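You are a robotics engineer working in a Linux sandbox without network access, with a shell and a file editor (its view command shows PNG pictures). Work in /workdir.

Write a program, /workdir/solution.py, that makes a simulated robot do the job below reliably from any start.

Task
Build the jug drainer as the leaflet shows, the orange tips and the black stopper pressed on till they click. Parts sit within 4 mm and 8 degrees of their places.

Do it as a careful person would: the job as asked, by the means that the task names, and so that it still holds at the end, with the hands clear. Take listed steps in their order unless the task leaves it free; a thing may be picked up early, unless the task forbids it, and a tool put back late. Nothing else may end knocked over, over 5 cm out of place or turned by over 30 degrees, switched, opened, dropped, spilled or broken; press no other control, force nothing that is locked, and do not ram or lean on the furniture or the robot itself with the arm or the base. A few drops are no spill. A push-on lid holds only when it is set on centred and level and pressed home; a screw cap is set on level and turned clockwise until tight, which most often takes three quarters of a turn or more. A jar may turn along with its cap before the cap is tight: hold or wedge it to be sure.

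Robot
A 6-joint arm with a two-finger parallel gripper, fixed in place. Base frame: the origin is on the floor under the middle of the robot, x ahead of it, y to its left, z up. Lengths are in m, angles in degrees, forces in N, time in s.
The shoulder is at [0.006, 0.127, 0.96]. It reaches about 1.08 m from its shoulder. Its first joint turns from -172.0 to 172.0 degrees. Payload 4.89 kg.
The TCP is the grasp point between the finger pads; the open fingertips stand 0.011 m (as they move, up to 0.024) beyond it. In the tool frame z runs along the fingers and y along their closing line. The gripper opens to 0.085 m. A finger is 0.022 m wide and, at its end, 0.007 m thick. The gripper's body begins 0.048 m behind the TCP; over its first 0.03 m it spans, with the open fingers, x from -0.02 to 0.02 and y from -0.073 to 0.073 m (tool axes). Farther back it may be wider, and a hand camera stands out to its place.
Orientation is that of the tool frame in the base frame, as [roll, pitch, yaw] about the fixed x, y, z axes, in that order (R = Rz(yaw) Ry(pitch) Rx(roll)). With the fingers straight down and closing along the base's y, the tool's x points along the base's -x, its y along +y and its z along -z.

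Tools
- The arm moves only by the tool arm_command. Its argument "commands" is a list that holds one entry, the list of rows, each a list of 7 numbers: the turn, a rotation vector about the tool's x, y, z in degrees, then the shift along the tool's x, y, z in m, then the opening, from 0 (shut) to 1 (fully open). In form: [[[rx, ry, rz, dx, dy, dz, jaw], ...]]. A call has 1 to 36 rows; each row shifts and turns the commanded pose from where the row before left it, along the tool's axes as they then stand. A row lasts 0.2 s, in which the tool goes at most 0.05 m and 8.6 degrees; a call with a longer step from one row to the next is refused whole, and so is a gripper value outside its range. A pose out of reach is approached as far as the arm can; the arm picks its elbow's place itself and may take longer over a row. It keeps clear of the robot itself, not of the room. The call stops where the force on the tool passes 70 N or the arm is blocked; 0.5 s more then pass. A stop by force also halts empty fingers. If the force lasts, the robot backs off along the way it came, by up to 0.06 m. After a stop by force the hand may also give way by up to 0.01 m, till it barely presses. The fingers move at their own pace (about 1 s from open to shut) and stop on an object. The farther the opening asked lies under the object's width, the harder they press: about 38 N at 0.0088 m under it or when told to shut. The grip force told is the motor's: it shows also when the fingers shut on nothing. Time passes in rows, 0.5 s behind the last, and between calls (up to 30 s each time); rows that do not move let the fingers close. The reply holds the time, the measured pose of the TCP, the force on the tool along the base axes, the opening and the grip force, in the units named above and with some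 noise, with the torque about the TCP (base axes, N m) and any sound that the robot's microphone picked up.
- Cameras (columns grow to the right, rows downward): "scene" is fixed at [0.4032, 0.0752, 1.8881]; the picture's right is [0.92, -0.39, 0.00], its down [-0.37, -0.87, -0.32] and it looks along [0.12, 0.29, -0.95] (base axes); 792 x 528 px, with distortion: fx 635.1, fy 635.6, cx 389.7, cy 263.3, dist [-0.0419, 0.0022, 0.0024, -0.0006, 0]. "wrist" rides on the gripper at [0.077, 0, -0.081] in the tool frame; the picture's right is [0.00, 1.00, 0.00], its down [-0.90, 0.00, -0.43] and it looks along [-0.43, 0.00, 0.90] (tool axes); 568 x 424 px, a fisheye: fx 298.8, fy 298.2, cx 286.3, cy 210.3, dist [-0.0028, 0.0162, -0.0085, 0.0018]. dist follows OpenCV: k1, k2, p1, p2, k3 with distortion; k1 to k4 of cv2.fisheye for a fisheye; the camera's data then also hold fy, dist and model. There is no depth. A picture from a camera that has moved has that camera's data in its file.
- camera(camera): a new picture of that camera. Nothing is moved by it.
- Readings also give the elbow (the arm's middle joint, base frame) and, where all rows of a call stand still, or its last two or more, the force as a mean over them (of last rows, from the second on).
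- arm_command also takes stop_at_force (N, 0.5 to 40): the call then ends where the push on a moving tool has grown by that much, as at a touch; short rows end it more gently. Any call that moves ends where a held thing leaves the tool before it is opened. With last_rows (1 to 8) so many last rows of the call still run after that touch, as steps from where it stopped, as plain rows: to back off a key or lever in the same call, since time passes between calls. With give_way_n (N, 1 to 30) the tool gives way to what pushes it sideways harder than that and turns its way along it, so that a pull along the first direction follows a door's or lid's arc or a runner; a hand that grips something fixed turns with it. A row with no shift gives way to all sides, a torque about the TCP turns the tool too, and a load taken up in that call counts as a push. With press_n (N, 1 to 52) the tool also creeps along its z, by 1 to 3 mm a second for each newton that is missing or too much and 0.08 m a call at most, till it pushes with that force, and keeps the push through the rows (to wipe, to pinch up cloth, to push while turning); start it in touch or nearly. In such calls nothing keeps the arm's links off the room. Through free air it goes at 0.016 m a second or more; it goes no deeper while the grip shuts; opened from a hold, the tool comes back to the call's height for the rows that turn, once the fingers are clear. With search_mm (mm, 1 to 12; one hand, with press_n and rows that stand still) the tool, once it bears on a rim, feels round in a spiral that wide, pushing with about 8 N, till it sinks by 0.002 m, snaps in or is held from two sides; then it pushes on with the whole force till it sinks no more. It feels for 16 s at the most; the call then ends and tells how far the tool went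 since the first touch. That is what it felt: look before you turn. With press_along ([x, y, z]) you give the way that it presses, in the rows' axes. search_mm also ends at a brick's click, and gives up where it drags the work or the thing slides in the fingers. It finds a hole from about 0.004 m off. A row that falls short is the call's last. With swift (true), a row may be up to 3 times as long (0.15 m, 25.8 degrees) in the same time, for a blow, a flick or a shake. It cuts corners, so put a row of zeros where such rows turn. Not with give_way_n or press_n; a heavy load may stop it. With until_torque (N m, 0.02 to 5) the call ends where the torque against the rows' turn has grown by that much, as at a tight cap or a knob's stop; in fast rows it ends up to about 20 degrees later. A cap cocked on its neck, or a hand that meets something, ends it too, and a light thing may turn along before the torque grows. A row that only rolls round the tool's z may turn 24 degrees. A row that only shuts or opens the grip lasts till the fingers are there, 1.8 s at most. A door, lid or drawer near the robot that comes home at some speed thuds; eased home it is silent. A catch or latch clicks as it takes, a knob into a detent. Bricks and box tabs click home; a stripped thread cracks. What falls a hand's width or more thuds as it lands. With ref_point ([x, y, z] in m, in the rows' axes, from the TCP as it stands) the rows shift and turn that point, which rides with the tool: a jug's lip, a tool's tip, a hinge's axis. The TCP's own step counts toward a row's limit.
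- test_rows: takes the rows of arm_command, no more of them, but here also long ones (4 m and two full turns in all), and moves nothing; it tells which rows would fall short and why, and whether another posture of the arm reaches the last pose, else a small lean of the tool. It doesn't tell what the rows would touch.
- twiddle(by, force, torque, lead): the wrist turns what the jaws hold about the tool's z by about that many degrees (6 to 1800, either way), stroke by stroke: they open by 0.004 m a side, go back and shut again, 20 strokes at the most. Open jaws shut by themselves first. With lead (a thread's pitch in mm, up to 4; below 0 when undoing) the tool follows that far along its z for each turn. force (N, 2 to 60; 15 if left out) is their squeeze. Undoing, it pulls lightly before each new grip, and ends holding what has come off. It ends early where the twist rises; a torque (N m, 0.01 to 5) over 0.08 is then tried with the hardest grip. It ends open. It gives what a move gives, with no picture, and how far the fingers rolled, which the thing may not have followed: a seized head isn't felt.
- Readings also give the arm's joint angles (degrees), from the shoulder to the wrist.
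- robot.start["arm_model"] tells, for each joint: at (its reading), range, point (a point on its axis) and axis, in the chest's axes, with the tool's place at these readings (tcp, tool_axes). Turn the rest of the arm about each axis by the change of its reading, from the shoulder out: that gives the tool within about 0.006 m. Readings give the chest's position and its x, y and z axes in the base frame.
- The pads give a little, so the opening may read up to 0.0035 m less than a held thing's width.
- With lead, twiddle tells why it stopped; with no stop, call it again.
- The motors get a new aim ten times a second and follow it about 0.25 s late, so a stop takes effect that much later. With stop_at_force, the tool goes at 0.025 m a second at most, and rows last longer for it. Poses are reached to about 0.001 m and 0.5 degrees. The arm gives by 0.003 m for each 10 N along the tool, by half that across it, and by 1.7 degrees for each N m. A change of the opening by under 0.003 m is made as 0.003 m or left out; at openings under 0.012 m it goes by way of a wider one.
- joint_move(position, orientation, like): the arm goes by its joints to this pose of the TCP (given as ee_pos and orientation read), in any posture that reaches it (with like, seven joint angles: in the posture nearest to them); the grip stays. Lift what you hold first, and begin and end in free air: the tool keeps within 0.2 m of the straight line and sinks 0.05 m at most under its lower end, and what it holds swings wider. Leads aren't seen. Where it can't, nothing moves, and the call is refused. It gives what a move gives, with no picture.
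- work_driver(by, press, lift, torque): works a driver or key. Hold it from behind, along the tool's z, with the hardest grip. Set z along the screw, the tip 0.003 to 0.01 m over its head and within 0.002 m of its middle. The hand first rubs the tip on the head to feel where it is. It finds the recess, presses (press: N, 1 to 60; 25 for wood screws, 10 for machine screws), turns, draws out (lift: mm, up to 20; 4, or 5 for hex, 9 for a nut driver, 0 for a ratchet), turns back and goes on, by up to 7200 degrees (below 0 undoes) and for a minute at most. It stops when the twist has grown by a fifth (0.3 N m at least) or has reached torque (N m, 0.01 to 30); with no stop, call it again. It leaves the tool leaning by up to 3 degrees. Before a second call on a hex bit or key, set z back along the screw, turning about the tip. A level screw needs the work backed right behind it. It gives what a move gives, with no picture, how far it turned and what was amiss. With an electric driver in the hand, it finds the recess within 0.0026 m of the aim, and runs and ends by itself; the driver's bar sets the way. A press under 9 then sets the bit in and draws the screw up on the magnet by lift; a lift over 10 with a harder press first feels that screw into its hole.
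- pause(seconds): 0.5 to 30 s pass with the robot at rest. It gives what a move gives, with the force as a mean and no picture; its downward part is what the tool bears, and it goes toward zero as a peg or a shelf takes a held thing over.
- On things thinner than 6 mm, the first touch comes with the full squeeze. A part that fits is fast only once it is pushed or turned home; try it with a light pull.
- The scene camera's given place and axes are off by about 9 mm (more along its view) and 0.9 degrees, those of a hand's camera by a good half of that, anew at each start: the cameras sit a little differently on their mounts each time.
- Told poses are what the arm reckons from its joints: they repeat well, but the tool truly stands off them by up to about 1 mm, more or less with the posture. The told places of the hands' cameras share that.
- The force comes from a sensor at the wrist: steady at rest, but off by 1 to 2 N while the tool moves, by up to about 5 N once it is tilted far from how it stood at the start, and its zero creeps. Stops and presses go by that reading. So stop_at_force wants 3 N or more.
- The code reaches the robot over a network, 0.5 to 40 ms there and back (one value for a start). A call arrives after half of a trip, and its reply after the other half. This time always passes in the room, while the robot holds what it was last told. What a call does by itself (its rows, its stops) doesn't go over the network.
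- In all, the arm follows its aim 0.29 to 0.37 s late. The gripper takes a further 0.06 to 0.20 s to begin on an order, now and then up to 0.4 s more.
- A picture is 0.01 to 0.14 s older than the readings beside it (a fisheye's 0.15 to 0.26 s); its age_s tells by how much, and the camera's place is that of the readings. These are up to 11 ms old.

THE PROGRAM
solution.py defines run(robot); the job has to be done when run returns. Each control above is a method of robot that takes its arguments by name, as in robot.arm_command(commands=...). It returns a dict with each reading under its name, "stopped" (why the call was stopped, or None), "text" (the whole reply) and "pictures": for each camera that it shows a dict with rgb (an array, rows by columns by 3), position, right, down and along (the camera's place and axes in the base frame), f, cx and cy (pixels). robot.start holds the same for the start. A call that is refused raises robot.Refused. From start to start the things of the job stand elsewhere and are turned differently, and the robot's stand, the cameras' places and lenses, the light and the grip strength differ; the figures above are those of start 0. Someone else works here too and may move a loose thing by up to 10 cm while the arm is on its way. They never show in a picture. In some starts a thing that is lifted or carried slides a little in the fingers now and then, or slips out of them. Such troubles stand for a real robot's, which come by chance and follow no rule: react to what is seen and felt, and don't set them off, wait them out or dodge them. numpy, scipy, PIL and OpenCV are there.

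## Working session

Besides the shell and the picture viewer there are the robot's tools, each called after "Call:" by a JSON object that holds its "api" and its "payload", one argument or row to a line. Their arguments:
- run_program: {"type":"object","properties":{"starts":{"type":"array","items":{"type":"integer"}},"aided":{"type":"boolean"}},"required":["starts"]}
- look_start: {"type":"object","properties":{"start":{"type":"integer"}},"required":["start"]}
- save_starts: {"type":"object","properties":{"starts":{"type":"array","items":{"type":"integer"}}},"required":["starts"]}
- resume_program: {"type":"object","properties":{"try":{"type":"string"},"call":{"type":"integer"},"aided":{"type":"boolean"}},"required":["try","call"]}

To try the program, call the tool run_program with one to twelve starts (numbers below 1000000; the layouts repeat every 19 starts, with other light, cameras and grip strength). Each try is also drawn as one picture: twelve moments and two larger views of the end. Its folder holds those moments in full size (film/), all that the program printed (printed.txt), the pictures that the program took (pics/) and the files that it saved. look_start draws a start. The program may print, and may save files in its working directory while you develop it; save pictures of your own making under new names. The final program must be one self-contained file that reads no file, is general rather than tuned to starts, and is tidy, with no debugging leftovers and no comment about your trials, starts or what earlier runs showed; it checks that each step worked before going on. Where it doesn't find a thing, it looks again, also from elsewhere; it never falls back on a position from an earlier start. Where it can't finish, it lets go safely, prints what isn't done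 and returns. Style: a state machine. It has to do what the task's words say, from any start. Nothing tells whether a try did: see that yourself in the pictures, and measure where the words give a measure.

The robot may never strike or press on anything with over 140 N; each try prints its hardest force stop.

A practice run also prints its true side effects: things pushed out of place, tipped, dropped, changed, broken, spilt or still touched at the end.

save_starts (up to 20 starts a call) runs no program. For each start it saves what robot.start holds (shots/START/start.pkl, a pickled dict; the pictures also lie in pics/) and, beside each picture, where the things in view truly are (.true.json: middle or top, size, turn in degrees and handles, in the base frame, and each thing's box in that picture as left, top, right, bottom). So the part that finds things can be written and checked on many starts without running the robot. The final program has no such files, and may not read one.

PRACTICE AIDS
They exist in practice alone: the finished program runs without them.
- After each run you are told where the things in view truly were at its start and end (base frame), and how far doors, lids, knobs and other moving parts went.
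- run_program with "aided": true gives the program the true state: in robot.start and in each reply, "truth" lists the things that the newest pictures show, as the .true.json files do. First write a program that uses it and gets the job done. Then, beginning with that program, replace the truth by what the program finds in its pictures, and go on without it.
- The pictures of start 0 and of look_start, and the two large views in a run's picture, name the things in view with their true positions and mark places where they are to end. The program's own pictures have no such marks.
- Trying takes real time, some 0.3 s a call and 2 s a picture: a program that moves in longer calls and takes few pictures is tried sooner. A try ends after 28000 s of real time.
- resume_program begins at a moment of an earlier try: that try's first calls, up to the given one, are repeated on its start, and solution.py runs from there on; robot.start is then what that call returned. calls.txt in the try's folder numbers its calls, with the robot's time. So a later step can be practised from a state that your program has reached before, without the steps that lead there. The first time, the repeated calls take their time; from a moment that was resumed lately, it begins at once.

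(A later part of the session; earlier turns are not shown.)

```bash
cd /workdir && cat src/d_plan.py src/e_hand.py
```

```text
# ---------------------------------------------------------------- room to move

SHOULDER = np.array([60.0, 0, 960])
CAMERA = np.array([77.0, 0, -81])
FULL_OPENING = 85
SPARE_OPENING = 13


def posture(poses):
    """The arm's three wrist points, the way its last joint counts from, and that joint's angle."""
    along = poses[..., :3, 2]
    wrist = origin(poses) - 242 * along
    radial = (wrist - SHOULDER) * (1, 1, 0)
    sine = np.minimum(134 / distance(radial, 0), 1)[..., None]
    sideways = sine * unit(radial) + np.sqrt(1 - sine ** 2) * np.cross(Z, unit(radial))
    back = unit(np.cross(sideways, along))
    points = np.stack([wrist, wrist + 100 * back, wrist + 100 * back - 134 * sideways], -2)
    roll = np.arctan2(np.sum(np.cross(along, back) * poses[..., :3, 0], -1), np.sum(back * poses[..., :3, 0], -1))
    return points, back, np.degrees(roll)


def strain(poses, rise):
    """How awkward these tool poses are for the arm, which must also be able to rise from them."""
    points, _, roll = posture(poses)
    offset = points[..., 2, :] - SHOULDER
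    stretch = np.maximum(distance(offset, 0), distance(offset + rise * Z, 0))
    lean = angle_between(poses[..., :3, 2], -Z)
    possible = (stretch < 808) & (distance(offset[..., :2], 0) > 170) & (abs(roll) < 160) & (lean < 64)
    return np.where(possible, (lean / 50) ** 2 + (roll / 180) ** 2 / 2 + ramp(stretch, 770, 808), np.inf)


def sweep(start, goal, shares):
    """Tool poses on the straight way between two, along which the last joint stays in its range."""
    poses = start + shares[:, None, None] * (goal - start)
    along = poses[:, :3, 2] = unit(poses[:, :3, 2])
    back = posture(poses)[1]
    roll = np.radians(np.interp(shares, [0, 1], [posture(start)[2], posture(goal)[2]]))[:, None]
    poses[:, :3, 0] = back * np.cos(roll) + np.cross(along, back) * np.sin(roll)
    poses[:, :3, 1] = np.cross(along, poses[:, :3, 0])
    return poses


def block(low, high, spacing):
    return grid(*[np.linspace(a, b, int(np.ceil((b - a) / spacing)) + 1) for a, b in zip(low, high)])


def finger_points(narrow, wide):
    """The room that the fingers' ends sweep between two openings."""
    tip = fingertip(narrow)
    one = np.vstack([block((-11, narrow / 2, tip - 14), (11, wide / 2 + 7, tip), 7),
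                     block((-11, narrow / 2, tip - 38), (11, wide / 2 + 13, tip - 22), 9)])
    return np.vstack([one, one * (1, -1, 1)])


def body_points(wide):
    """The room that the rest of the hand and its camera take."""
    link = block((-16, wide / 2 + 4, -38), (16, wide / 2 + 26, -26), 12)
    return np.vstack([link, link * (1, -1, 1), block((-20, -70, -72), (20, 70, -50), 14),
                      block((-36, -45, -150), (36, 45, -88), 19), lathe((20, -180), (42, -180), (42, -215)),
                      block((66, -16, -108), (98, 16, -78), 16), block((45, 0, -125), (85, 0, -110), 15)])


class Terrain:
    """The heights of all that is known to stand on the table, on a grid along the base."""
    CELL = 2.0
    CORNER = np.array([-900.0, -400])
    CLUTTER_BEGINS = 135
    CLUTTER_HEIGHT = 260

    def __init__(self, kit, boards, base, obstacles):
        self.kit = kit
        self.heights = np.zeros((400, 900), np.float32)
        for corners in boards:
            self.paint(corners)
        self.paint(apply(base, slab(174, 94, [FLOOR])))
        self.ground = self.heights.copy()
        self.paint(apply(base, TRAY.corners))
        self.paint(apply(base, slab(172, 92, [FLOOR])), hollow=True)
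        for piece in BASE.pieces:
            corners = piece.corners * (1, 1, 0) + FLOOR * Z if piece.hollow else piece.corners
            self.paint(apply(base, corners), piece.hollow)
        for corners in obstacles:
            self.paint(corners)
        self.padded = cv2.dilate(self.heights, cv2.getStructuringElement(cv2.MORPH_ELLIPSE, (11, 11)))
        behind = self.CORNER[1] + self.CELL * np.arange(400) - self.CLUTTER_BEGINS
        self.wary = np.maximum(self.padded, self.CLUTTER_HEIGHT * ramp(behind, 0, 50)[:, None])

    def paint(self, corners, hollow=False):
        local = apply(inverse(self.kit), corners)
        cells = np.round((local[:, :2] - self.CORNER) / self.CELL).astype(np.int32)
        inside = cv2.fillConvexPoly(np.zeros(self.heights.shape, np.uint8), cv2.convexHull(cells), 1) > 0
        top = local[:, 2].max()
        self.heights[inside] = top if hollow else np.maximum(self.heights[inside], top)

    def above(self, layer, points):
        """How high the points are over one of the layers."""
        local = (points - origin(self.kit)).astype(np.float32) @ self.kit[:3, :3].astype(np.float32)
        column, row = (np.clip((local[..., axis] - self.CORNER[axis]) / self.CELL + 0.5, 0, size - 1).astype(np.int32)
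                       for axis, size in enumerate(layer.shape[::-1]))
        return local[..., 2] - layer[row, column]

    def spots(self, local):
        """The points on the ground at these places, which are given along and across the base."""
        points = apply(self.kit, np.c_[local, np.zeros(len(local))])
        return points - self.above(self.ground, points)[:, None] * Z

    def arm_clearance(self, poses, layer):
        points = posture(poses)[0][..., None, :] + lathe((20, -58), (55, -35))[::4]
        return self.above(layer, points).min((-1, -2))

    def headroom(self, poses, opening, load=None):
        """How far the hand, and a load given by points in the tool's frame, could sink on the way."""
        points = np.vstack([finger_points(opening, opening), body_points(opening)] + ([] if load is None else [load]))
        return np.minimum(self.above(self.wary, apply(poses, points)).min(-1), self.arm_clearance(poses, self.wary))

    def cost(self, poses, width):
        """How bad it is to shut or open the fingers on a thing of this width at each of the poses."""
        wide = min(width + SPARE_OPENING, FULL_OPENING)
        shape, poses = poses.shape[:-2], poses.reshape(-1, 4, 4)
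        cost = strain(poses, 100) + (angle_between(poses[:, :3, 1], Z) - 90) ** 2 / 400
        left = np.flatnonzero(cost < np.inf)
        fingers = self.above(self.heights, apply(poses[left], finger_points(width, wide))).min(-1, initial=99)
        cost[left] += np.where(fingers < 0.7, np.inf, 0.1 * ramp(fingers, 2, 0.7))
        left = np.flatnonzero(cost < np.inf)
        body = apply(poses[left], body_points(wide))
        room = np.minimum(self.above(self.padded, body).min(-1), self.arm_clearance(poses[left], self.padded))
        doubtful = np.minimum(self.above(self.wary, body[:, ::3]).min(-1), self.arm_clearance(poses[left], self.wary))
        cost[left] += np.where(room < 2, np.inf, ramp(room, 12, 2) + np.maximum(-doubtful, 0) / 30)
        return cost.reshape(shape)


# ---------------------------------------------------------------- grips

@dataclass
class Plan:
    """How to take a part and where to put it: the tool's pose in the part's frame, and the part's poses."""
    cost: float
    grip: np.ndarray
    width: float
    start: np.ndarray
    end: np.ndarray
    final: bool
    slide: float = 0


def grips(kind, hold):
    """The tool poses in the part's frame that make this hold, and how poor a grip each one is."""
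    start, end = np.array(hold.line, float)
    contact = np.linspace(start, end, int(distance(start, end)) * 2 + 1)
    aim, slant, depth = grid(hold.aims, np.arange(-120, 121, 7.5), np.arange(-10.5, 18.1, 1.5)).T
    tip = fingertip(hold.width)
    poses = (shift(start + aim[:, None] * (end - start)) @ frame((0, 0, 0), np.c_[np.cross(hold.axis, -Z), hold.axis, -Z])
             @ turn(Y, -slant) @ shift((depth - tip)[:, None] * Z))
    x, _, z = np.moveaxis(apply(inverse(poses), contact), -1, 0)
    overlap = ((abs(x) < 11) & (z < tip) & (z > tip - 37)).sum(1) / 2
    x, y, z = np.moveaxis(apply(inverse(poses), kind.surface), -1, 0)
    in_the_way = (abs(x) < 12.5) & (z < tip + 1) & (abs(y) > hold.width / 2 + 1) | (abs(x) < 25) & (z < -32)
    cost = (hold.cost + 4 * ramp(overlap, min(22, distance(start, end)), 0) ** 2 + 0.04 * (18 - depth)
            + abs(slant - hold.slant) / 60 + abs(aim - hold.aims[0]))
    usable = (overlap >= 2.5) & ~in_the_way.any(1)
    return poses[usable], cost[usable]


def alike(kind, pose):
    """All poses in which the part looks as in this one; a round one has a level y axis in the first."""
    if kind.round and angle_between(pose[:3, 2], Z) % 179 > 1:
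        level = unit(np.cross(Z, pose[:3, 2]))
        pose = frame(origin(pose), np.c_[np.cross(level, pose[:3, 2]), level, pose[:3, 2]])
    poses = pose @ turn(Z, np.arange(kind.spins) * 360 / kind.spins)
    return np.concatenate([poses, poses @ kind.flip]) if kind.reversible else poses


def plan_move(kind, pose, ends, penalties, terrain, final, shunned):
    """The cheapest plan that takes the part from its pose to one of the ends, or None."""
    starts, plans = alike(kind, pose), []
    turning = (3 - np.einsum("aij,bij->ab", starts[:, :3, :3], ends[:, :3, :3])) / 12
    for hold in kind.holds:
        poses, costs = grips(kind, hold)
        tools = starts @ poses[:, None]
        taking = terrain.cost(tools, hold.width)
        for tool in shunned:
            taking += 3 * ((distance(origin(tools), origin(tool)) < 15) & (distance(tools[..., :3, :3], tool[:3, :3]).max(-1) < 0.2))
        left = np.flatnonzero(taking.min(1) < np.inf)
        if len(left):
            putting = terrain.cost(ends @ poses[left, None], hold.width) + penalties
            total = costs[left, None, None] + taking[left, :, None] + putting[:, None] + turning
            grip, start, end = best = np.unravel_index(total.argmin(), total.shape)
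            plans.append(Plan(total[best], poses[left[grip]], hold.width, starts[start], ends[end], final))
    return min((plan for plan in plans if plan.cost < np.inf), key=lambda plan: plan.cost, default=None)


# ---------------------------------------------------------------- the hand

class Slipped(Exception):
    """The held part has left the fingers."""


class Blocked(Exception):
    """The arm did not get where it was sent."""


class Hand:
    """The arm, its gripper and its camera. Rows count from the commanded pose, so that is kept in aim."""

    def __init__(self, robot):
        self.robot = robot
        self.mount = np.eye(4)
        self.white = None
        self.opening = FULL_OPENING
        self.held_width = None
        self.clicked = False
        self.read(robot.start)
        self.aim = self.pose
        self.bracket = inverse(self.pose) @ told_pose(robot.start["pictures"]["wrist"])

    def read(self, reply):
        axes = Rotation.from_euler("xyz", reply["orientation"], degrees=True).as_matrix()
        self.pose = frame(1000 * np.array(reply["ee_pos"]), axes)
        self.gap = 1000 * reply["finger_gap"]
        self.force = np.array(reply["ft_force"])
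        self.stopped = reply.get("stopped")
        self.clicked |= any(sound in str(reply.get("heard")) for sound in ("snap", "click"))

    def send(self, steps, **options):
        rows = [[*map(float, step), self.opening / FULL_OPENING] for step in steps]
        self.read(self.robot.arm_command(commands=[rows], **options))
        if self.stopped:
            self.aim = self.pose
        self.check_load()

    def check_load(self):
        if self.held_width and ("left the tool" in str(self.stopped) or self.gap < self.held_width - 2.5):
            self.held_width = None
            raise Slipped

    def move(self, goal, pace=40.0, touch=None):
        """Goes straight to a pose, by at most pace in a row. With touch, a force in N, it stops at a
        push of that size, and tells whether it did."""
        shares = np.linspace(0, 1, 41)
        way = sweep(self.aim, goal, shares)
        effort = np.cumsum([0] + [max(distance(origin(a), origin(b)) / pace, distance(rotation_vector(a, b), 0) / 7.5, 1e-6)
                                  for a, b in zip(way, way[1:])])
        times = np.linspace(0, 1, int(effort[-1] * (1 if touch else 1.5)) + 2)
        if not touch:
            times = np.r_[times ** 2 * (3 - 2 * times), 1]
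        way = sweep(self.aim, goal, np.interp(times * effort[-1], effort, shares))
        steps = [np.r_[rotation_vector(a, b), origin(inverse(a) @ b) / 1000] for a, b in zip(way, way[1:])]
        for first in range(0, len(steps), 36):
            self.send(steps[first:first + 36], **({"stop_at_force": touch} if touch else {}))
            if self.stopped and touch:
                return True
            if self.stopped:
                raise Blocked
        error = np.r_[origin(inverse(goal) @ self.pose), rotation_vector(goal, self.pose)]
        if distance(error[:3], 0) > 6 or distance(error[3:], 0) > 3:
            self.aim = self.pose
            raise Blocked
        settled = distance(origin(goal), origin(way[0])) < 45
        self.aim = goal @ nudge(error * (1 if distance(error[:3], 0) > 2.5 else 0.3 * settled))
        return False

    def rise(self, height, pace=25.0):
        self.move(shift(height * Z) @ self.aim, pace)

    def travel(self, goal, terrain, load=None, margin=35):
        """Goes up, across and down again, so that hand and load pass over everything by the margin."""
        way = sweep(self.aim, goal, np.linspace(0, 1, 60))
        needed = origin(way)[:, 2] + margin - terrain.headroom(way, max(self.gap, self.opening), load)
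        ends = origin(way)[[0, -1], 2]
        if np.all(needed <= origin(way)[:, 2] + 5):
            self.move(goal)
            return
        level = max(needed.max(), ends.min())
        if level > ends[0] + 1:
            self.rise(level - ends[0])
        if level > ends[1] + 1:
            self.move(shift((level - ends[1]) * Z) @ goal)
        if self.move(goal, 22, touch=None if load is None or level < ends[1] + 1 else 12):
            raise Blocked

    def open(self, opening):
        self.held_width = None
        if abs(min(opening, FULL_OPENING) - self.opening) > 0.1:
            self.opening = min(opening, FULL_OPENING)
            self.send(np.zeros((2, 6)))

    def take(self, width):
        """Shuts the fingers, and tells whether a thing of about this width is between them."""
        self.open(0)
        if max(width - 5, width / 2) < self.gap < width + 3:
            self.held_width = self.gap
        self.clicked = False
        return self.held_width is not None

    def press(self, force, **options):
        down = [float(share) for share in -self.aim[2, :3]]
        self.send(np.zeros((10, 6)), press_n=force, press_along=down, **options)
        self.send([np.r_[0, 0, 0, -np.array(down) * 0.0004 * max(self.force[2], 0)], np.zeros(6)])
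        self.aim = self.pose

    def look(self, camera="wrist"):
        shot = self.robot.camera(camera=camera)["pictures"][camera]
        if camera != "wrist":
            return Picture(shot, np.eye(4))
        self.pose = told_pose(shot) @ inverse(self.bracket)
        return Picture(shot, self.mount, self.white, self.pose, self.gap)
```

```bash
cd /workdir && cat src/f_job.py
```

```text
# ---------------------------------------------------------------- the job

@dataclass(eq=False)
class Part:
    """A part that has been seen: its last known pose, and the number of its seat once it is built in."""
    kind: Kind
    pose: np.ndarray
    seat: int = None

    @property
    def middle(self):
        return apply(self.pose, self.kind.middle)

    @property
    def tilt(self):
        tilt = angle_between(self.pose[:3, 2], Z)
        return min(tilt, 180 - tilt) if self.kind.reversible else tilt


class Builder:
    """The state machine. Each state is a method that returns the next one, or None at the end.

    find_base > calibrate > survey > choose > locate > pick > carry > align > insert > verify > choose ...
    A part that cannot go straight to its seat passes through set_down and is located anew; one that
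    has not clicked passes through press_home. A slip leads to recover, a blocked arm to back_off.
    When no step is left, inspect looks the drainer over; give_up ends a job that cannot be finished.
    """
    MOST_ATTEMPTS = 14
    USUAL_TABLE_HEIGHT = 710

    def __init__(self, robot):
        self.robot = robot
        self.hand = Hand(robot)
        self.home = self.hand.pose
        self.base = self.kit = None
        self.boards, self.jigs, self.parts, self.empty_places, self.shunned = [], [], [], [], []
        self.kind = self.seat = self.part = self.plan = self.first_pictures = None
        self.sources = {}
        self.attempts = self.surveys = self.inspections = self.insertions = 0

    def run(self):
        state = self.find_base
        while state:
            try:
                state = state()
            except Slipped:
                state = self.recover
            except (Blocked, self.robot.Refused):
                state = self.back_off

    # ------------------------------------------------------------ what is known

    def terrain(self, without=None):
        pieces = [apply(part.pose if part.seat is None else self.seat_pose(part.kind, part.seat), piece.corners)
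                  for part in self.parts if part is not without for piece in part.kind.pieces if piece.facing is None]
        return Terrain(self.kit, self.boards, self.base, self.jigs + pieces)

    def open_steps(self):
        built = {(part.kind, part.seat) for part in self.parts}
        return [(kind, seat) for kind in LEAFLET_ORDER for seat in range(len(kind.seats)) if (kind, seat) not in built]

    @property
    def source(self):
        """Where the part for the step at hand was first taken from, or None."""
        return self.sources.get((self.kind.name, self.seat)) if self.kind else None

    def seat_pose(self, kind, seat):
        return self.base @ shift(kind.seats[seat])

    def is_new(self, candidate):
        """Is this neither another known part, nor a jig, nor at a place that has proved empty?"""
        taken = [(part.middle, max(18, 0.6 * part.kind.radius) if part.kind is candidate.kind else 12)
                 for part in self.parts if part is not self.part]
        taken += [(jig.mean(0), 14) for jig in self.jigs] + [(place, 8) for place in self.empty_places]
        return all(distance(candidate.middle, place) > radius for place, radius in taken)

    def staleness(self, candidate):
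        """Once a part has been taken from its place, what looked like it elsewhere from the start is not it."""
        if self.source is None or distance(candidate.middle, self.source) < candidate.kind.radius:
            return 0
        return 0.7 * match(candidate.kind, candidate.pose[None], self.first_pictures, 2.5)[0]

    def candidates(self, kind, pictures, spots, tilts):
        """The parts of this kind that the pictures show and that are not known yet, the surest first."""
        found = [(score, Part(kind, pose)) for score, pose in search(kind, pictures, spots, tilts) if score > kind.least_score]
        found = sorted(((score - self.staleness(part), part) for score, part in found), key=lambda pair: -pair[0])
        return (part for score, part in found if score > kind.least_score and self.is_new(part))

    def spots_near(self, point, radius):
        offsets = grid(*[np.arange(-radius, radius + 1, 3)] * 2)
        return self.terrain().spots(apply(inverse(self.kit), point)[:2] + offsets[distance(offsets, 0) <= radius])

    # ------------------------------------------------------------ looking

    def look_at(self, target, reach, heading=0, lean=0, side=0):
        """Takes a picture of a point from about this distance and direction, as near as the arm can get."""
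        terrain = self.terrain()
        changes = grid([0, -30, 30], [0, -12, 12, 24, 36], [0, -10, 10, -20, 20], [1, 1.15, 1.35, 1.6, 2])
        turns = (turn(Z, bearing(self.kit[:3, 1]) + heading + changes[:, 0]) @ turn(Y, 180)
                 @ turn(X, side + changes[:, 2]) @ turn(Y, -lean - changes[:, 1]))
        poses = shift(target) @ turns @ shift(-CAMERA - reach * changes[:, 3:] * unit(np.array([-0.2, 0, 1])))
        cost = (abs(changes[:, :3]) / (40, 20, 15)).sum(1) + 4 * np.log(changes[:, 3]) + strain(poses, 40)
        cost += np.maximum(30 - terrain.headroom(poses, FULL_OPENING), 0) / 2
        self.hand.travel(poses[cost.argmin()], terrain, margin=25)
        self.hand.open(FULL_OPENING)
        return self.hand.look()

    def look_closely(self, part):
        """Two pictures of a part from left and right; of a lying one also a third, of its nearer end."""
        reach = 170 + part.kind.radius
        pictures = [self.look_at(part.middle, reach, lean=15, side=side) for side in (-18, 18)]
        if 45 < part.tilt < 150:
            along, across = unit((inverse(self.kit) @ part.pose)[:2, 2]) * 45
            pictures.append(self.look_at(part.middle, reach, lean=abs(across) - 8, side=np.sign(across) * along))
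        return pictures

    def rise_clear(self):
        self.hand.rise(max(origin(self.kit)[2] + 220 - origin(self.hand.aim)[2], 0))

    def adopt_base(self, pose):
        self.base = level(pose)
        away = self.base[:3, 1] @ (origin(self.base) - SHOULDER) > 0
        self.kit = self.base if away else self.base @ turn(Z, 180)

    # ------------------------------------------------------------ states: finding the kit

    def find_base(self):
        hand = self.hand
        spots = grid(np.arange(-300, 1000, 16), np.arange(-1000, 1000, 16), [self.USUAL_TABLE_HEIGHT])
        spots = spots[abs(distance(spots[:, :2], 0) - 700) < 350]
        for swing in (0, 35, -35, 70, -70):
            hand.move(shift(100 * Z) @ turn(Z, swing) @ self.home)
            guesses = [(*search(TRAY, [picture], spots, [0], step=16)[0], origin(picture.camera))
                       for picture in (hand.look("scene"), hand.look())]
            for score, pose, eye in sorted(guesses, key=lambda guess: -guess[0]):
                if score < TRAY.least_score:
                    break
                ray = origin(pose) - eye
                self.adopt_base(shift(ray / ray[2] * (self.USUAL_TABLE_HEIGHT - origin(pose)[2])) @ pose)
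                pictures = [self.look_at(origin(self.base), 430, side=side) for side in (-15, 15)]
                near = origin(self.base) + grid(*[np.arange(-100, 101, 10)] * 2, np.arange(-60, 61, 20))
                score, pose = search(TRAY, pictures, near, [0], step=8)[0]
                if score > TRAY.least_score + 0.2:
                    self.adopt_base(pose)
                    hand.white = np.mean([picture.white for picture in pictures], 0)
                    return self.calibrate
        return self.give_up

    def calibrate(self):
        """Fits the camera's mount together with the base, and finds which way round the base stands."""
        pictures = [self.look_at(apply(self.kit, (0, -10, FLOOR)), 260, *direction)
                    for direction in ((0, -25, 0), (80, -15, 15), (0, 10, 0), (-80, -15, -15))]
        tray = fit(TRAY, self.base, pictures, [9, 9, 9, 0.01, 0.01, 3], (16, 12, 8, 6, 4), calibrate=True)
        ways = tray @ turn(Z, [0, 180])
        ways, scores = climb(BASE, ways, pictures, [2, 2, 2, 0, 0, 0.3], [2, 2, 1.5, 1.5])
        base = fit(BASE, ways[scores.argmax()], pictures, [5, 5, 5, 0.01, 0.01, 1], (6, 4, 3, 2, 2, 2), calibrate=True)
        if match(BASE, base[None], pictures, 1.5)[0] < BASE.least_score:
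            return self.give_up
        self.hand.mount = inverse(pictures[0].told) @ pictures[0].camera
        self.adopt_base(base)
        return self.survey if self.kind is None else self.inspect

    def survey(self):
        """Scans the table for the boards and the loose parts: at first for all, later for the kind at hand."""
        first = self.kind is None
        lean, stagger = ((0, 0), (-15, 60), (12, -40))[self.surveys % 3]
        self.surveys += 1
        self.rise_clear()
        pictures = [self.look_at(apply(self.kit, (x + stagger, -35, 0)), 330, lean=lean) for x in range(-480, 600, 118)]
        self.first_pictures = self.first_pictures or pictures
        self.boards = find_boards(self.kit, pictures)
        self.parts = [part for part in self.parts if part.seat is not None or part.kind is not self.kind]
        self.part = None
        spots = self.terrain().spots(grid(np.arange(-660, 720, 3), np.arange(-210, 160 if first else 250, 3)))
        for kind in LEAFLET_ORDER if first else [self.kind]:
            wanted = sum(step[0] is kind for step in self.open_steps())
            for _, part in zip(range(wanted), self.candidates(kind, pictures, spots, [0] if first else kind.rests)):
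                self.parts.append(part)
                if first and kind.jig:
                    foot = level(part.pose)
                    foot[2, 3] = origin(self.kit)[2] + BOARD_HEIGHT
                    self.jigs.append(apply(foot, slab(*kind.jig[:2], [0, kind.jig[2]])))
        self.empty_places = []
        return self.choose

    # ------------------------------------------------------------ states: building in one part

    def choose(self):
        """Takes up the leaflet's next step, with the nearest loose part of its kind."""
        steps = self.open_steps()
        if not steps:
            return self.inspect
        if steps[0] != (self.kind, self.seat):
            self.kind, self.seat = steps[0]
            self.attempts, self.shunned, self.empty_places, self.part = 0, [], [], None
        self.attempts += 1
        if self.attempts > self.MOST_ATTEMPTS:
            return self.give_up
        loose = [part for part in self.parts if part.kind is self.kind and part.seat is None]
        if not loose:
            self.attempts += 2
            return self.survey
        if self.part not in loose:
            self.part = min(loose, key=lambda part: distance(part.middle, origin(self.seat_pose(self.kind, self.seat))))
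        return self.locate

    def locate(self):
        """Measures the part from close by, and finds which way up it is."""
        part, kind = self.part, self.kind
        pictures = self.look_closely(part)
        if distance(part.middle[:2], origin(self.seat_pose(kind, self.seat))[:2]) < 12 and self.sits(part, self.seat, pictures):
            return self.press_home if kind.clicks else self.verify
        spots = self.spots_near(part.middle, 12)
        spots = np.vstack([spots, spots * (1, 1, 0) + apply(part.pose, kind.corners)[:, 2].min() * Z])
        guesses = [next(self.candidates(kind, pictures, spots, [tilt]), None) for tilt in kind.rests]
        pose = refine(kind, [part.pose] + [guess.pose for guess in guesses if guess], pictures, self.terrain(), self.source is None)
        found = Part(kind, pose)
        if match(kind, pose[None], pictures, 1.5)[0] - self.staleness(found) > 0.8 * kind.least_score and self.is_new(found):
            part.pose = pose
            return self.pick
        self.empty_places.append(part.middle)
        return self.seek

    def seek(self):
        """Looks for the part round about its last place."""
        place = self.part.middle * (1, 1, 0) + origin(self.kit) * Z
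        self.rise_clear()
        pictures = [self.look_at(place, 310, lean=lean, side=side) for lean, side in ((5, -20), (-18, 0), (5, 20))]
        self.parts.remove(self.part)
        spots = self.spots_near(place, 170)
        over_seat = origin(self.seat_pose(self.kind, self.seat)) + grid([-6, -2, 2, 6], [-6, -2, 2, 6], range(0, 70, 4))
        spots = np.vstack([spots, spots[spots[:, 2] > origin(self.kit)[2] + 15] + 13 * Z, over_seat])
        self.part = next(self.candidates(self.kind, pictures, spots, self.kind.rests), None)
        if self.part is None:
            return self.survey
        self.parts.append(self.part)
        return self.choose

    def free_place(self, terrain):
        """A point on the bare table beside the kit, with room round it."""
        places = apply(self.kit, grid(np.arange(480, 700, 10), [-40, -20, 0], [0]))
        around = places[:, None] + lathe((0, 0), (40, 0), (70, 0), (100, 0))
        crowding = (terrain.above(terrain.heights, around) < -1).sum(1)
        return places[(crowding + distance(places, origin(self.kit)) / 100).argmin()]

    def make_plan(self, part, terrain, shunned, may_lie=True):
        """A plan that builds the part in, or else one that sets it down where it can be taken better."""
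        kind, plans = self.kind, []
        if kind.jig or part.tilt < 45:
            ends = alike(kind, shift(kind.let_go * Z) @ self.seat_pose(kind, self.seat))
            plans.append(plan_move(kind, part.pose, ends, 0, terrain, True, shunned))
            if plans[0] and plans[0].cost < 7:
                return plans[0]
        places = shift(self.free_place(terrain) + Z) @ turn(Z, np.arange(0, 360, 30))
        if not kind.jig:
            ends = np.concatenate([places @ attitudes(kind, tilt, np.inf)[0] for tilt in (0, *kind.topples_upright)])
            plans.append(plan_move(kind, part.pose, ends, 3, terrain, False, shunned))
        if may_lie and kind is not DISC:
            ends = places[::2] @ attitudes(kind, 88 if kind is HOOP else 90, np.inf)[0]
            sequels = [self.make_plan(Part(kind, end), terrain, [], may_lie=False) for end in ends]
            penalties = np.array([3 + sequel.cost if sequel else np.inf for sequel in sequels])
            plans.append(plan_move(kind, part.pose, ends, penalties, terrain, False, shunned))
        return min(filter(None, plans), key=lambda plan: plan.cost, default=None)

    def pick(self):
        hand, part, kind = self.hand, self.part, self.kind
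        terrain = self.terrain(without=part)
        self.plan = plan = self.make_plan(part, terrain, self.shunned)
        if plan is None:
            return self.seek
        hand.travel(shift(55 * Z) @ plan.start @ plan.grip, self.terrain(), margin=25)
        picture = hand.look()
        pose = fit(kind, plan.start, [picture], [1.5, 1.5, 0.2, 0.3, 0.3, 0.5], (4, 3, 2))
        if match(kind, pose[None], [picture], 1.5)[0] < 0.6 * kind.least_score:
            return self.choose
        tool = pose @ plan.grip
        self.shunned.append(tool)
        hand.open(plan.width + SPARE_OPENING)
        hand.move(shift(28 * Z) @ tool)
        if hand.move(tool, 3, touch=5):
            if origin(hand.pose)[2] > origin(tool)[2] + 4:
                raise Blocked
            hand.rise(0.7 + fingertip(plan.width) - fingertip(hand.gap))
        if not hand.take(plan.width):
            hand.open(plan.width + SPARE_OPENING)
            raise Blocked
        self.shunned.pop()
        self.sources.setdefault((kind.name, self.seat), part.middle)
        self.insertions = 0
        plan.grip = shift((origin(hand.pose) - origin(tool))[2] * pose[2, :3]) @ plan.grip
        hand.rise(20, 10)
        return self.carry if plan.final else self.set_down

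    def carry_to(self, pose):
        load = apply(inverse(self.plan.grip), self.kind.surface)
        self.hand.travel(pose @ self.plan.grip, self.terrain(without=self.part), load, margin=22)

    def carry(self):
        self.carry_to(shift((self.kind.entry - self.kind.let_go + 20) * Z) @ self.plan.end)
        return self.align

    def measure_grip(self, picture):
        """The part's pose in the fingers. It may have slid down, unless a touch has told its height, or swung."""
        hand = self.hand
        sideways = unit(hand.pose[:3, 1] * (1, 1, 0))
        pivot = frame(apply(hand.pose, 10 * Z), np.c_[np.cross(sideways, Z), sideways, Z])
        slides = [0] if self.insertions else np.arange(-18, 2, 1.5)
        slips = grid([-2, 0, 2], [0], slides, [0], np.arange(-15, 15.1, 0.5), [0])
        poses = pivot @ nudge(slips) @ inverse(pivot) @ hand.pose @ inverse(self.plan.grip)
        scores = match(self.kind, poses, [picture], 2.5, shown=0.15) - (abs(slips) / (40, 1, 300, 1, 80, 1)).sum(1)
        sway = np.degrees(0.25 / self.kind.radius)
        return fit(self.kind, poses[scores.argmax()], [picture], [0.15, 0.05, 0.3, sway / 3, sway, 0.1], (3, 2, 2), pivot)

    def align(self):
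        """Measures the base and how the part sits in the fingers, and brings the part over its seat."""
        hand, kind, plan = self.hand, self.kind, self.plan
        for _ in range(3):
            picture = hand.look()
            base = level(fit(BASE, self.base, [picture], [1, 1, 0.01, 0.01, 0.01, 0.1]))
            plan.end, self.base = base @ inverse(self.base) @ plan.end, base
            pose = self.measure_grip(picture)
            plan.slide += origin(hand.pose @ inverse(plan.grip))[2] - origin(pose)[2]
            plan.grip = inverse(pose) @ hand.pose
            goal = shift((kind.entry - kind.let_go + 9) * Z) @ plan.end
            miss = distance(apply(pose, kind.corners)[:, :2], apply(goal, kind.corners)[:, :2]).max()
            hand.move(goal @ plan.grip, 10)
            if miss < 2:
                break
        return self.insert

    def insert(self):
        """Lowers the part till it touches, feels for its seat if need be, and lets go only once it is in."""
        hand, kind, plan = self.hand, self.kind, self.plan
        goal, rim = plan.end @ plan.grip, kind.entry - kind.let_go

        def height():
            return origin(hand.pose)[2] - origin(goal)[2]

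        def is_in():
            return hand.clicked or height() < 4 or height() + plan.slide < min(rim - 1.7, 22)

        touched = hand.move(shift(-(plan.slide + 6) * Z) @ goal, 2.5, touch=5)
        touch = height()
        if touched and not is_in() and (self.insertions or not kind.jig):
            hand.press(10, search_mm=4)
        if (touched or kind.let_go) and is_in():
            if not kind.let_go and not hand.clicked:
                hand.press(30 if kind.clicks else 8)
            self.part.pose = self.seat_pose(kind, self.seat)
            self.release()
            return self.press_home if kind.clicks and not hand.clicked else self.verify
        slid = max(touch - rim, -plan.slide)
        plan.grip, plan.slide = shift(slid * plan.end[2, :3]) @ plan.grip, plan.slide + slid
        hand.rise(rim + slid + 9 - height(), 8)
        self.insertions += 1
        if self.insertions < 3:
            return self.align
        plan.end, plan.final = plan.start, False
        return self.set_down

    def release(self):
        self.hand.open(self.plan.width + SPARE_OPENING)
        self.hand.aim = self.hand.pose
        self.hand.rise(50)

    def press_home(self):
        """Presses the part on from above with the shut fingers."""
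        hand, terrain = self.hand, self.terrain(without=self.part)
        top = apply(self.part.pose, 2 * self.kind.middle) + fingertip(0) * Z
        tools = shift(top) @ turn(Z, np.arange(0, 360, 30)) @ turn(Y, 180)
        tool = tools[terrain.cost(tools, 0).argmin()]
        hand.travel(shift(22 * Z) @ tool, self.terrain(), margin=20)
        hand.open(0)
        if hand.move(shift(-3 * Z) @ tool, 2, touch=5):
            hand.press(38)
        hand.rise(40)
        return self.verify

    def set_down(self):
        self.carry_to(shift(30 * Z) @ self.plan.end)
        self.hand.move(shift(-4 * Z) @ self.plan.end @ self.plan.grip, 2, touch=4)
        self.part.pose = self.plan.end
        self.release()
        if self.insertions == 0:
            return self.choose
        self.rise_clear()
        return self.find_base

    def sits(self, part, seat, pictures):
        """Measures a part near a seat, and tells whether it sits in it."""
        kind, wanted = part.kind, self.seat_pose(part.kind, seat)
        starts = shift(np.arange(0, min(kind.entry, 15) + 1, 3)[:, None] * Z) @ wanted
        poses, scores = climb(kind.crown, starts, pictures, [0.5, 0.5, 1, 2.5, 2.5, 1], [2.5, 2, 1.5, 1.5], starts)
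        pose = poses[(scores - np.arange(len(poses)) / 100).argmax()]
        pose = fit(kind.crown, pose, pictures, [0.3, 0.3, 1, 1, 1, 1], pivot=shift(origin(pose)))
        if match(kind.crown, pose[None], pictures, 1.5)[0] < 0.48:
            return False
        part.pose = pose @ kind.flip if kind in (POST, HOLDER) and is_upside_down(kind, pose, pictures) else pose
        return distance(part.middle, apply(wanted, kind.middle)) < 4 and part.tilt < 6 + 120 / kind.radius

    def verify(self):
        if self.sits(self.part, self.seat, self.look_closely(self.part)):
            self.part.seat = self.seat
        return self.choose

    # ------------------------------------------------------------ states: trouble and the end

    def recover(self):
        """A part has slipped out: lets it come to rest, and looks for it where it fell."""
        self.part.pose = self.hand.pose @ inverse(self.plan.grip)
        self.hand.open(self.plan.width + SPARE_OPENING)
        self.robot.pause(seconds=2)
        self.hand.rise(50)
        return self.seek

    def back_off(self):
        self.attempts += 1
        if self.attempts > self.MOST_ATTEMPTS or self.base is None:
            return self.give_up
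        self.hand.rise(45, 10)
        if self.hand.held_width:
            return self.carry if self.plan.final else self.set_down
        return self.choose

    def inspect(self):
        """Looks over what is built, with the hand clear of it; what is out of place is taken up again."""
        self.inspections += 1
        pictures = [self.look_at(apply(self.kit, (x, -10, 60)), 290, lean=lean, side=side)
                    for x, lean, side in ((-90, 15, 15), (0, -10, 0), (90, 15, -15))]
        capped = [part.seat for part in self.parts if part.kind is TIP]
        for part in self.parts:
            if part.seat is None or part.kind is POST and part.seat in capped or self.inspections > 4:
                continue
            part.pose = self.seat_pose(part.kind, part.seat)
            if not self.sits(replace(part), part.seat, pictures) and not self.sits(part, part.seat, self.look_closely(part)):
                part.seat = None
        if self.open_steps():
            return self.choose
        print("The jug drainer is built.")

    def give_up(self):
        """Puts back what is in the hand, draws the hand away and tells what is left to do."""
        try:
            if self.hand.held_width:
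                self.plan.end, self.insertions = self.plan.start, 0
                self.set_down()
            if self.kit is not None:
                self.rise_clear()
        except (Slipped, Blocked, self.robot.Refused):
            self.hand.open(FULL_OPENING)
        print("Not done:", ", ".join(f"{kind.name} {seat + 1}" for kind, seat in self.open_steps()))


def run(robot):
    Builder(robot).run()
```

```bash
cd /workdir && cat dev/y_dev.py dev/v.py dev/mk.sh dev/tv.py dev/t11.py dev/ed.py; ls runs | tail -12
```

```text
# ======================= dev harness
import pickle as _pk, time as _tm, traceback as _tb
np.set_printoptions(precision=1,suppress=True,linewidth=200)
_LOG=[];_OUT=[];_B=[None];_ST=['']
def say(*a): _OUT.append(' '.join(str(x) for x in a))
class _Proxy:
    def __init__(s,r): s.r=r;s.start=r.start;s.Refused=r.Refused;s.last=r.start;s.n=0
    def __getattr__(s,name):
        f=getattr(s.r,name)
        def g(**k):
            s.n+=1
            try: o=f(**k)
            except s.r.Refused as e: say('   REFUSED',e);raise
            if 'ee_pos' in o: s.last=o
            if name=='camera':
                b=_B[0];c=dict(o['pictures'][k['camera']]);c['png']=cv2.imencode('.png',c.pop('rgb'))[1]
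                _LOG.append(dict(tag=_ST[0],call=s.n,cam=c,tool=b.hand.pose,gap=b.hand.gap,truth=o.get('truth'),mount=b.hand.mount,white=b.hand.white,base=b.base,kind=b.kind and b.kind.name,seat=b.seat,pose=b.part and b.part.pose,grip=b.plan and b.plan.grip,keys=list(o)))
            x={a:v for a,v in o.items() if a in('heard','stopped') and v or a.startswith('the tool')}
            if x or 'press_n' in k: say('   >',s.n,{a:v for a,v in k.items() if a!='commands'},str(x)[:230],o.get('ft_force'),'z %.1f'%(1000*o['ee_pos'][2]) if 'ee_pos' in o else '')
            return o
        return g
def _where(b,T,k):
    return '%s tilt %.0f'%(apply(inverse(b.kit)@T,k.middle),angle_between(T[:3,2],Z))
def _truth(b,kind,near):
    names={'post':'jug post','collar':'splash collar','orange tip':'post tip','hoop':'lid hoop','stopper':'drain stopper','divider':'holder divider'}
    c=[t for l in [l for l in _LOG if l['tag']!='state'][-2:] for t in l['truth'] or [] if t['name']==names.get(kind.name,kind.name)]
    if not c: return ''
    t=min(c,key=lambda t:distance(np.array(t['centre'])*1000,near));return 'ERR %s true tilt %d'%(near-np.array(t['centre'])*1000,t['tilt'])
def _snap(b):
    import copy
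    d={k:v for k,v in vars(b).items() if k not in('robot','hand','parts','part','kind','plan','_g','first_pictures')}
    d['parts']=[dict(vars(p),kind=p.kind.name) for p in b.parts];d['part']=b.parts.index(b.part) if b.part in b.parts else None
    d['kind']=b.kind and b.kind.name;d['plan']=b.plan and vars(b.plan);d['hand']={k:v for k,v in vars(b.hand).items() if k!='robot'}
    return copy.deepcopy(d)
def _restore(b,d):
    import copy
    d=copy.deepcopy(d);K={k.name:k for k in LEAFLET_ORDER};vars(b.hand).update(d.pop('hand'));vars(b).update(d)
    b.parts=[Part(**dict(p,kind=K[p['kind']])) for p in d['parts']];b.part=None if d['part'] is None else b.parts[d['part']]
    b.kind=K.get(d['kind']);b.plan=d['plan'] and Plan(**d['plan']);b._g=b.plan and b.plan.grip
def _wrap(name):
    f=getattr(Builder,name)
    def g(b):
        _ST[0]=name;r=b.robot;t=_tm.process_time();say('%s call %d t=%.0f %s %s'%(name.upper(),r.n,r.last['clock'],b.kind.name if b.kind else '',b.seat))
        _LOG.append(dict(tag='state',name=name,call=r.n,snap=_snap(b),truth=None))
        try: nxt=f(b)
        except (Slipped,Blocked) as e: say('   EXC',type(e).__name__,'err',origin(b.hand.pose),_tb.extract_tb(e.__traceback__)[1].line[:70]);raise
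        if name in('locate','verify','seek') and b.part: say('  ',_where(b,b.part.pose,b.kind),_truth(b,b.kind,b.part.middle),'seat',b.part.seat)
        if name=='calibrate': say('   mount',origin(b.hand.mount),rotation_vector(np.eye(4),b.hand.mount),'base',origin(b.base))
        if name=='survey':
            for p in [p for p in b.parts if b.kind in(None,p.kind) and p.seat is None]: say('    ',p.kind.name,_where(b,p.pose,p.kind))
        if name=='pick' and b.plan:
            p=b.plan;say('   plan cost %.1f final %s w %s lean %.0f->%.0f gap %.1f'%(p.cost,p.final,p.width,angle_between((p.start@p.grip)[:3,2],-Z),angle_between((p.end@p.grip)[:3,2],-Z),b.hand.gap),origin(p.grip));b._g=p.grip
        if name=='align': d=inverse(b._g)@b.plan.grip;say('   slip',origin(d),rotation_vector(np.eye(4),d),'goal z %.1f'%origin(b.plan.end@b.plan.grip)[2])
        if _tm.process_time()-t>3: say('   cpu %.0f'%(_tm.process_time()-t))
        return _HOOK(b,name,nxt)
    setattr(Builder,name,g)
for _n in('find_base calibrate survey choose locate seek pick carry align insert press_home set_down verify recover back_off inspect give_up').split(): _wrap(_n)
_move=Hand.move
def _m(h,goal,pace=40.,touch=None):
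    r=_move(h,goal,pace,touch);e=origin(h.pose)-origin(goal)
    if not r and distance(e,0)>1.3: say('   lag',e,pace)
    return r
Hand.move=_m
def _HOOK(b,name,nxt): return nxt
def run(robot):
    r=_Proxy(robot);b=_B[0]=Builder(r)
    try: b.run()
    except Exception: say(_tb.format_exc());print(_tb.format_exc()[-600:])
    finally:
        _pk.dump(_LOG,open('log.pkl','wb'));open('o.txt','w').write('\n'.join(_OUT))
import sys,re,glob
run=sys.argv[1];lo=int(sys.argv[2]) if len(sys.argv)>2 else 0;hi=int(sys.argv[3]) if len(sys.argv)>3 else 99999
f=glob.glob(f'/workdir/runs/*{run}/o.txt');f.sort();t=open(f[-1]).read()
t=re.sub(r"'press_along': \[.*?\],? ?","",t);t=re.sub(r"stopped in row \d+: ","",t);t=re.sub(r"; the commanded pose[^'\"]*","",t)
for a,b in(("the force on the tool changed by as much as was asked","F"),("{'stop_at_force': ","{"),("'the tool went since the first touch'","went"),("'stopped': ",""),("it sank and bears again, or is held from two sides","sank"),("'press_n': ","P"),("'search_mm': ","S"),("'heard': ",""),(" seat None",""),(" true tilt","/")): t=t.replace(a,b)
t=t.replace("{\"F's line, as far along as the tool got\"}","F");t=re.sub(r"(\n     .*)+",lambda m:' ..'+m[0].split('\n')[-1],t);t=re.sub(r"plan cost (\S+) final (.)\S+",r"c\1\2",t)
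t=re.sub(r"\n +> \d+ \{[45]\} F \[.*?\]",r"\n  F",t)
out='';call=0;last=''
for l in t.split('\n'):
    m=re.match(r'([A-Z_]+) call (\d+) t=(\d+) (.*)',l)
    if m:
        call=int(m[2])
        if not lo<=call<=hi: continue
        if m[1]=='CHOOSE': continue
        if m[1] in('LOCATE','SURVEY','INSPECT') or m[4]!=last: out+='\n'+m[4]+':'
        last=m[4];out+=' |'+m[1][:5]+m[2]
    elif lo<=call<=hi and 'lag' not in l and 'cpu' not in l: out+=' '+re.sub(r'\s+',' ',l).strip().replace('[ ','[')
ok=lambda l:re.fullmatch(r'[^|]*\|LOCAT[^|]*\|PICK[^|]*\|CARRY[^|]*\|ALIGN[^|]*\|INSER[^|>]*\|VERIF[^|]*seat \d',l)
print('\n'.join(l.split('|')[0]+'ok' if ok(l) and len(sys.argv)<5 else l for l in out.split('\n')).replace('ok\n','ok; '))
#!/bin/bash
cd /workdir; cat src/[a-x]_*.py > solution.py
[ "$1" = final ] && exit
cat dev/y_dev.py >> solution.py
[ -n "$1" ] && cat "$1" >> solution.py
python -c "import solution"
import sys,pickle,glob,time
sys.path.insert(0,'/workdir/dev')
from mont import mont
from show import L
for f in sorted(glob.glob('/workdir/src/[a-x]_*.py')): exec(compile(open(f).read(),f,'exec'))
np.set_printoptions(precision=2,suppress=True,linewidth=200)
NAMES={'jug post':POST,'splash collar':COLLAR,'post tip':TIP,'lid hoop':HOOP,'drain stopper':STOPPER,'drain disc':DISC,'spoon holder':HOLDER,'holder divider':DIVIDER}
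RUNS=['009_start%d'%k for k in(3,4,5,7,8,10,11,12,13,14,15,19)]+['008_start%d'%k for k in(1,2,9,18)]+['007_start6']
def toolof(l): return frame(l['p']*1000,l['R'])
class Run:
    def __init__(s,name):
        s.log=L(name);s.name=name;B,yaw=s.log[0]['base'];s.base=shift(B*1000)@turn(Z,yaw);k=s.log[0]['cal']
        s.mount=shift(k[:3])@turn(-k[3:6])
        s.white=np.median([Picture(l['cam'],s.mount,None,toolof(l),l['gap']*1000).white for l in s.log[1:5]],0)
    def pic(s,l): return Picture(l['cam'],s.mount,s.white,toolof(l),l['gap']*1000)
    def tagged(s,t): return [l for l in s.log if l['tag']==t]
def truepose(t):
    k=NAMES[t['name']];return k,shift(np.array(t['centre'])*1000)@turn(Z,t['yaw'])@shift(-k.middle)
def draw(p,items,box=60,scale=3,at=None):
    im=np.clip(p.rgb[:,:,::-1]*215,0,255).astype(np.uint8);im[p.valid==0]=im[p.valid==0]//2+np.uint8([0,0,60])
    P=[p.project(apply(T,k.outline(origin(inverse(T)@p.camera),int(max(60,2*k.radius)))[0])) for k,T in items]
    o=np.zeros(2,int)
    if box:
        m=((P[0].min(0)+P[0].max(0))/2 if at is None else p.project(at)).astype(int);o=np.clip(m,box,np.array(im.shape[1::-1])-box)-box;im=im[o[1]:o[1]+2*box,o[0]:o[0]+2*box]
    im=cv2.resize(im,None,fx=scale,fy=scale,interpolation=cv2.INTER_CUBIC)
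    for px in P:
        for q in (px-o+.5)*scale-.5:
            if abs(q).max()<5000: cv2.circle(im,(int(q[0]*16),int(q[1]*16)),12,(255,0,255),-1,cv2.LINE_AA,4)
    return im
class Run2:
    def __init__(s,name):
        s.log=L(name);s.name=name;l=[l for l in s.log if l['tag']=='survey'][0];s.mount=l['mount'];s.white=l['white'];s.base=l['base']
        s.truth0={}
    def shot(s,l): c=dict(l['cam']);c['rgb']=cv2.imdecode(c['png'],1);return c
    def pic(s,l): return Picture(s.shot(l),s.mount,s.white,l['tool'],l['gap'])
    def tagged(s,t,kind=None): return [l for l in s.log if l['tag']==t and (kind is None or l['kind']==kind)]
    def builder(s):
        b=Builder.__new__(Builder);b.boards,b.jigs,b.parts,b.empty_places,b.shunned=[],[],[],[],[];b.part=None;b.sources={};b.kind=None;b.adopt_base(s.base);return b
KINDS={k.name:k for k in LEAFLET_ORDER}
def at(r,tag,call): return [l for l in r.log if l['tag']==tag and l['call']>call]
_h=open('/workdir/dev/y_dev.py').read();exec(_h[_h.index('def _snap'):_h.index('def _wrap')])
def state(r,name,call):
    l=[l for l in r.log if l['tag']=='state' and l['name']==name and l['call']>=call][0]
    b=Builder.__new__(Builder);b.hand=Hand.__new__(Hand);d=dict(l['snap']);src=d.pop('source',None);d.setdefault('sources',{} if src is None else {(d['kind'],d['seat']):src});_restore(b,d);b.first_pictures=r.first
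    return b
Run2.first=cached_property(lambda s:[s.pic(l) for l in s.tagged('survey')[:10]]);Run2.first.__set_name__(Run2,'first')
# replay locate / verify / inspect perception on logged pictures
exec(open('/workdir/dev/tv.py').read())
def tru(ls,k,near):
    c=[t for l in ls for t in l['truth'] or [] if NAMES.get(t['name']) is k]
    if not c: return None
    return min(c,key=lambda t:distance(np.array(t['centre'])*1000,near))
def rep(k,part,ls):
    t=tru(ls,k,part.middle)
    return 'tilt %.0f'%angle_between(part.pose[:3,2],Z)+('/%d err %s'%(t['tilt'],(part.middle-np.array(t['centre'])*1000).round(1)) if t else '')
def bad(k,part,ls):
    t=tru(ls,k,part.middle);a=angle_between(part.pose[:3,2],Z)
    return not t or distance(part.middle,np.array(t['centre'])*1000)>1.8 or min(abs(a-t['tilt']),abs(180-a-t['tilt']) if k.reversible else 99)>3
mode=sys.argv[1]
for name in sys.argv[2:]:
    r=Run2(name);S=[l for l in r.log if l['tag']=='state'];sc={}
    for s,n in zip(S,S[1:]+[dict(call=1e9)]):
        if s['name']!=mode: continue
        ls=[l for l in r.log if l['tag']==mode and s['call']<l['call']<=n['call']];b=state(r,mode,s['call']);ps=[r.pic(l) for l in ls]
        if not ps: continue
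        b.look_closely=lambda part:ps;k=b.kind
        if mode=='inspect':
            print(name,[(p.kind.name,b.sits(p,p.seat,ps[:3]),match(p.kind.crown,p.pose[None],ps[:3],1.5).round(2)[0],rep(p.kind,p,ls)) for p in b.parts if p.seat is not None and (p.kind is not POST)]);continue
        nxt=getattr(b,mode)().__name__;sh=k if mode=='locate' else k.crown;m=match(sh,b.part.pose[None],ps,1.5)[0];a=agreement(sh,b.part.pose,ps)
        if bad(k,b.part,ls) or (nxt!='pick' if mode=='locate' else b.part.seat is None): print(name,s['call'],k.name,nxt,b.part.seat,rep(k,b.part,ls),'m %.2f a %.2f'%(m,a),flush=True)
        else: sc.setdefault(k.name,[]).append('%d/%d'%(100*m,100*a))
    if sc: print(name,' '.join(k+' '+','.join(v) for k,v in sc.items()),flush=True)
def edit(p,*pairs):
    p='/workdir/'+p;s=open(p).read()
    for a,b in pairs:
        if isinstance(a,tuple):
            i=s.index(a[0]);j=s.index(a[1],i);s=s[:i]+b+s[j:]
        else:
            assert a in s,a;s=s.replace(a,b)
    open(p,'w').write(s)
012_start6
012_start9
013_start3
013_start5
013_start6
013_start9
014_start1
014_start11
014_start2
014_start4
014_start7
014_start8
```

```bash
cd /workdir && python dev/v.py 014_start8 0; ls runs/014_start8
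```

```text
 None: |FIND_0 |CALIB7 mount [4.8 -0.7 5.4] [-0.1 -0.2 0. ] base [465.2 526. 711.6]
 None ..     divider [337.9  33.9  49.4] tilt 5: |SURVE15
post 0: |LOCAT36 [-267. 29.2 82. ] tilt 0 ERR [0. -0.4 -0.4]/ 0 |PICK40 c0.4T w 16 lean 15->15 gap 15.6 [-1.6 -0. 118.6] |CARRY47 |ALIGN50 slip [0.1 -0. 0. ] [0.1 0.1 -0. ] goal z 850.1 |INSER52 F z 848.0 > 54 {P8, } {} [0.7, 1.8, 7.1] z 847.9 |VERIF57 [118.2 45.1 93. ] tilt 0 ERR [0.9 -0.2 -0.4]/ 0 seat 0
post 1: |LOCAT63 [-352. 42.2 81.9] tilt 0 ERR [-0.1 -0.3 -0.5]/ 0 |PICK67 c0.4T w 16 lean 15->15 gap 15.2 [-1.6 0. 118.4] |CARRY74 |ALIGN77 slip [0.4 -0. 1.5] [0. 0.2 -0. ] goal z 848.4 |INSER79 F z 847.7 > 81 {P8, } {} [0.6, -0.2, 7.4] z 847.7 |VERIF84 [-0.3 45. 93.2] tilt 0 ERR [0.7 -0.9 -0.3]/ 0 seat 1
post 2: |LOCAT90 [-437.1 55.8 81.8] tilt 0 ERR [-0.1 0.2 -0.7]/ 0 |PICK94 c0.4T w 16 lean 15->15 gap 16.0 [-1.6 -0. 118.3] |CARRY101 |ALIGN104 slip [-0.3 0. -0.1] [-0.1 1.3 0. ] goal z 850.0 |INSER106 F z 871.6 > 108 {P8, } {} [0.2, -0.5, 8.7] z 871.5 |VERIF111 [-118.3 44.3 95. ] tilt 0 ERR [-31.7 -44.3 8.6]/ 53
post 2: |LOCAT117 [-118.3 44.3 95. ] tilt 0 ERR [-31.7 -44.3 8.6]/ 53 |SEEK121
post 2: |SURVE128
post 2: |SURVE149
post 2: |SURVE171
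post 2: |LOCAT193 [-123.9 64. 95.2] tilt 7 ERR [-21.7 -26.4 8.7]/ 53 |SEEK197
post 2: |SURVE204
post 2: |SURVE225
post 2: |LOCAT247 [135.3 113.8 24.9] tilt 105 ERR [61.5 36.6 -68.6]/ 0 |SEEK253
post 2: |SURVE260
post 2: |LOCAT281 [-125.4 69.4 106.3] tilt 10 ERR [-19. -21.5 19.9]/ 53 |SEEK285
post 2: |SURVE292 |GIVE_313
calls.txt
film
film.png
log.pkl
o.txt
pics
printed.txt
solution.py
```

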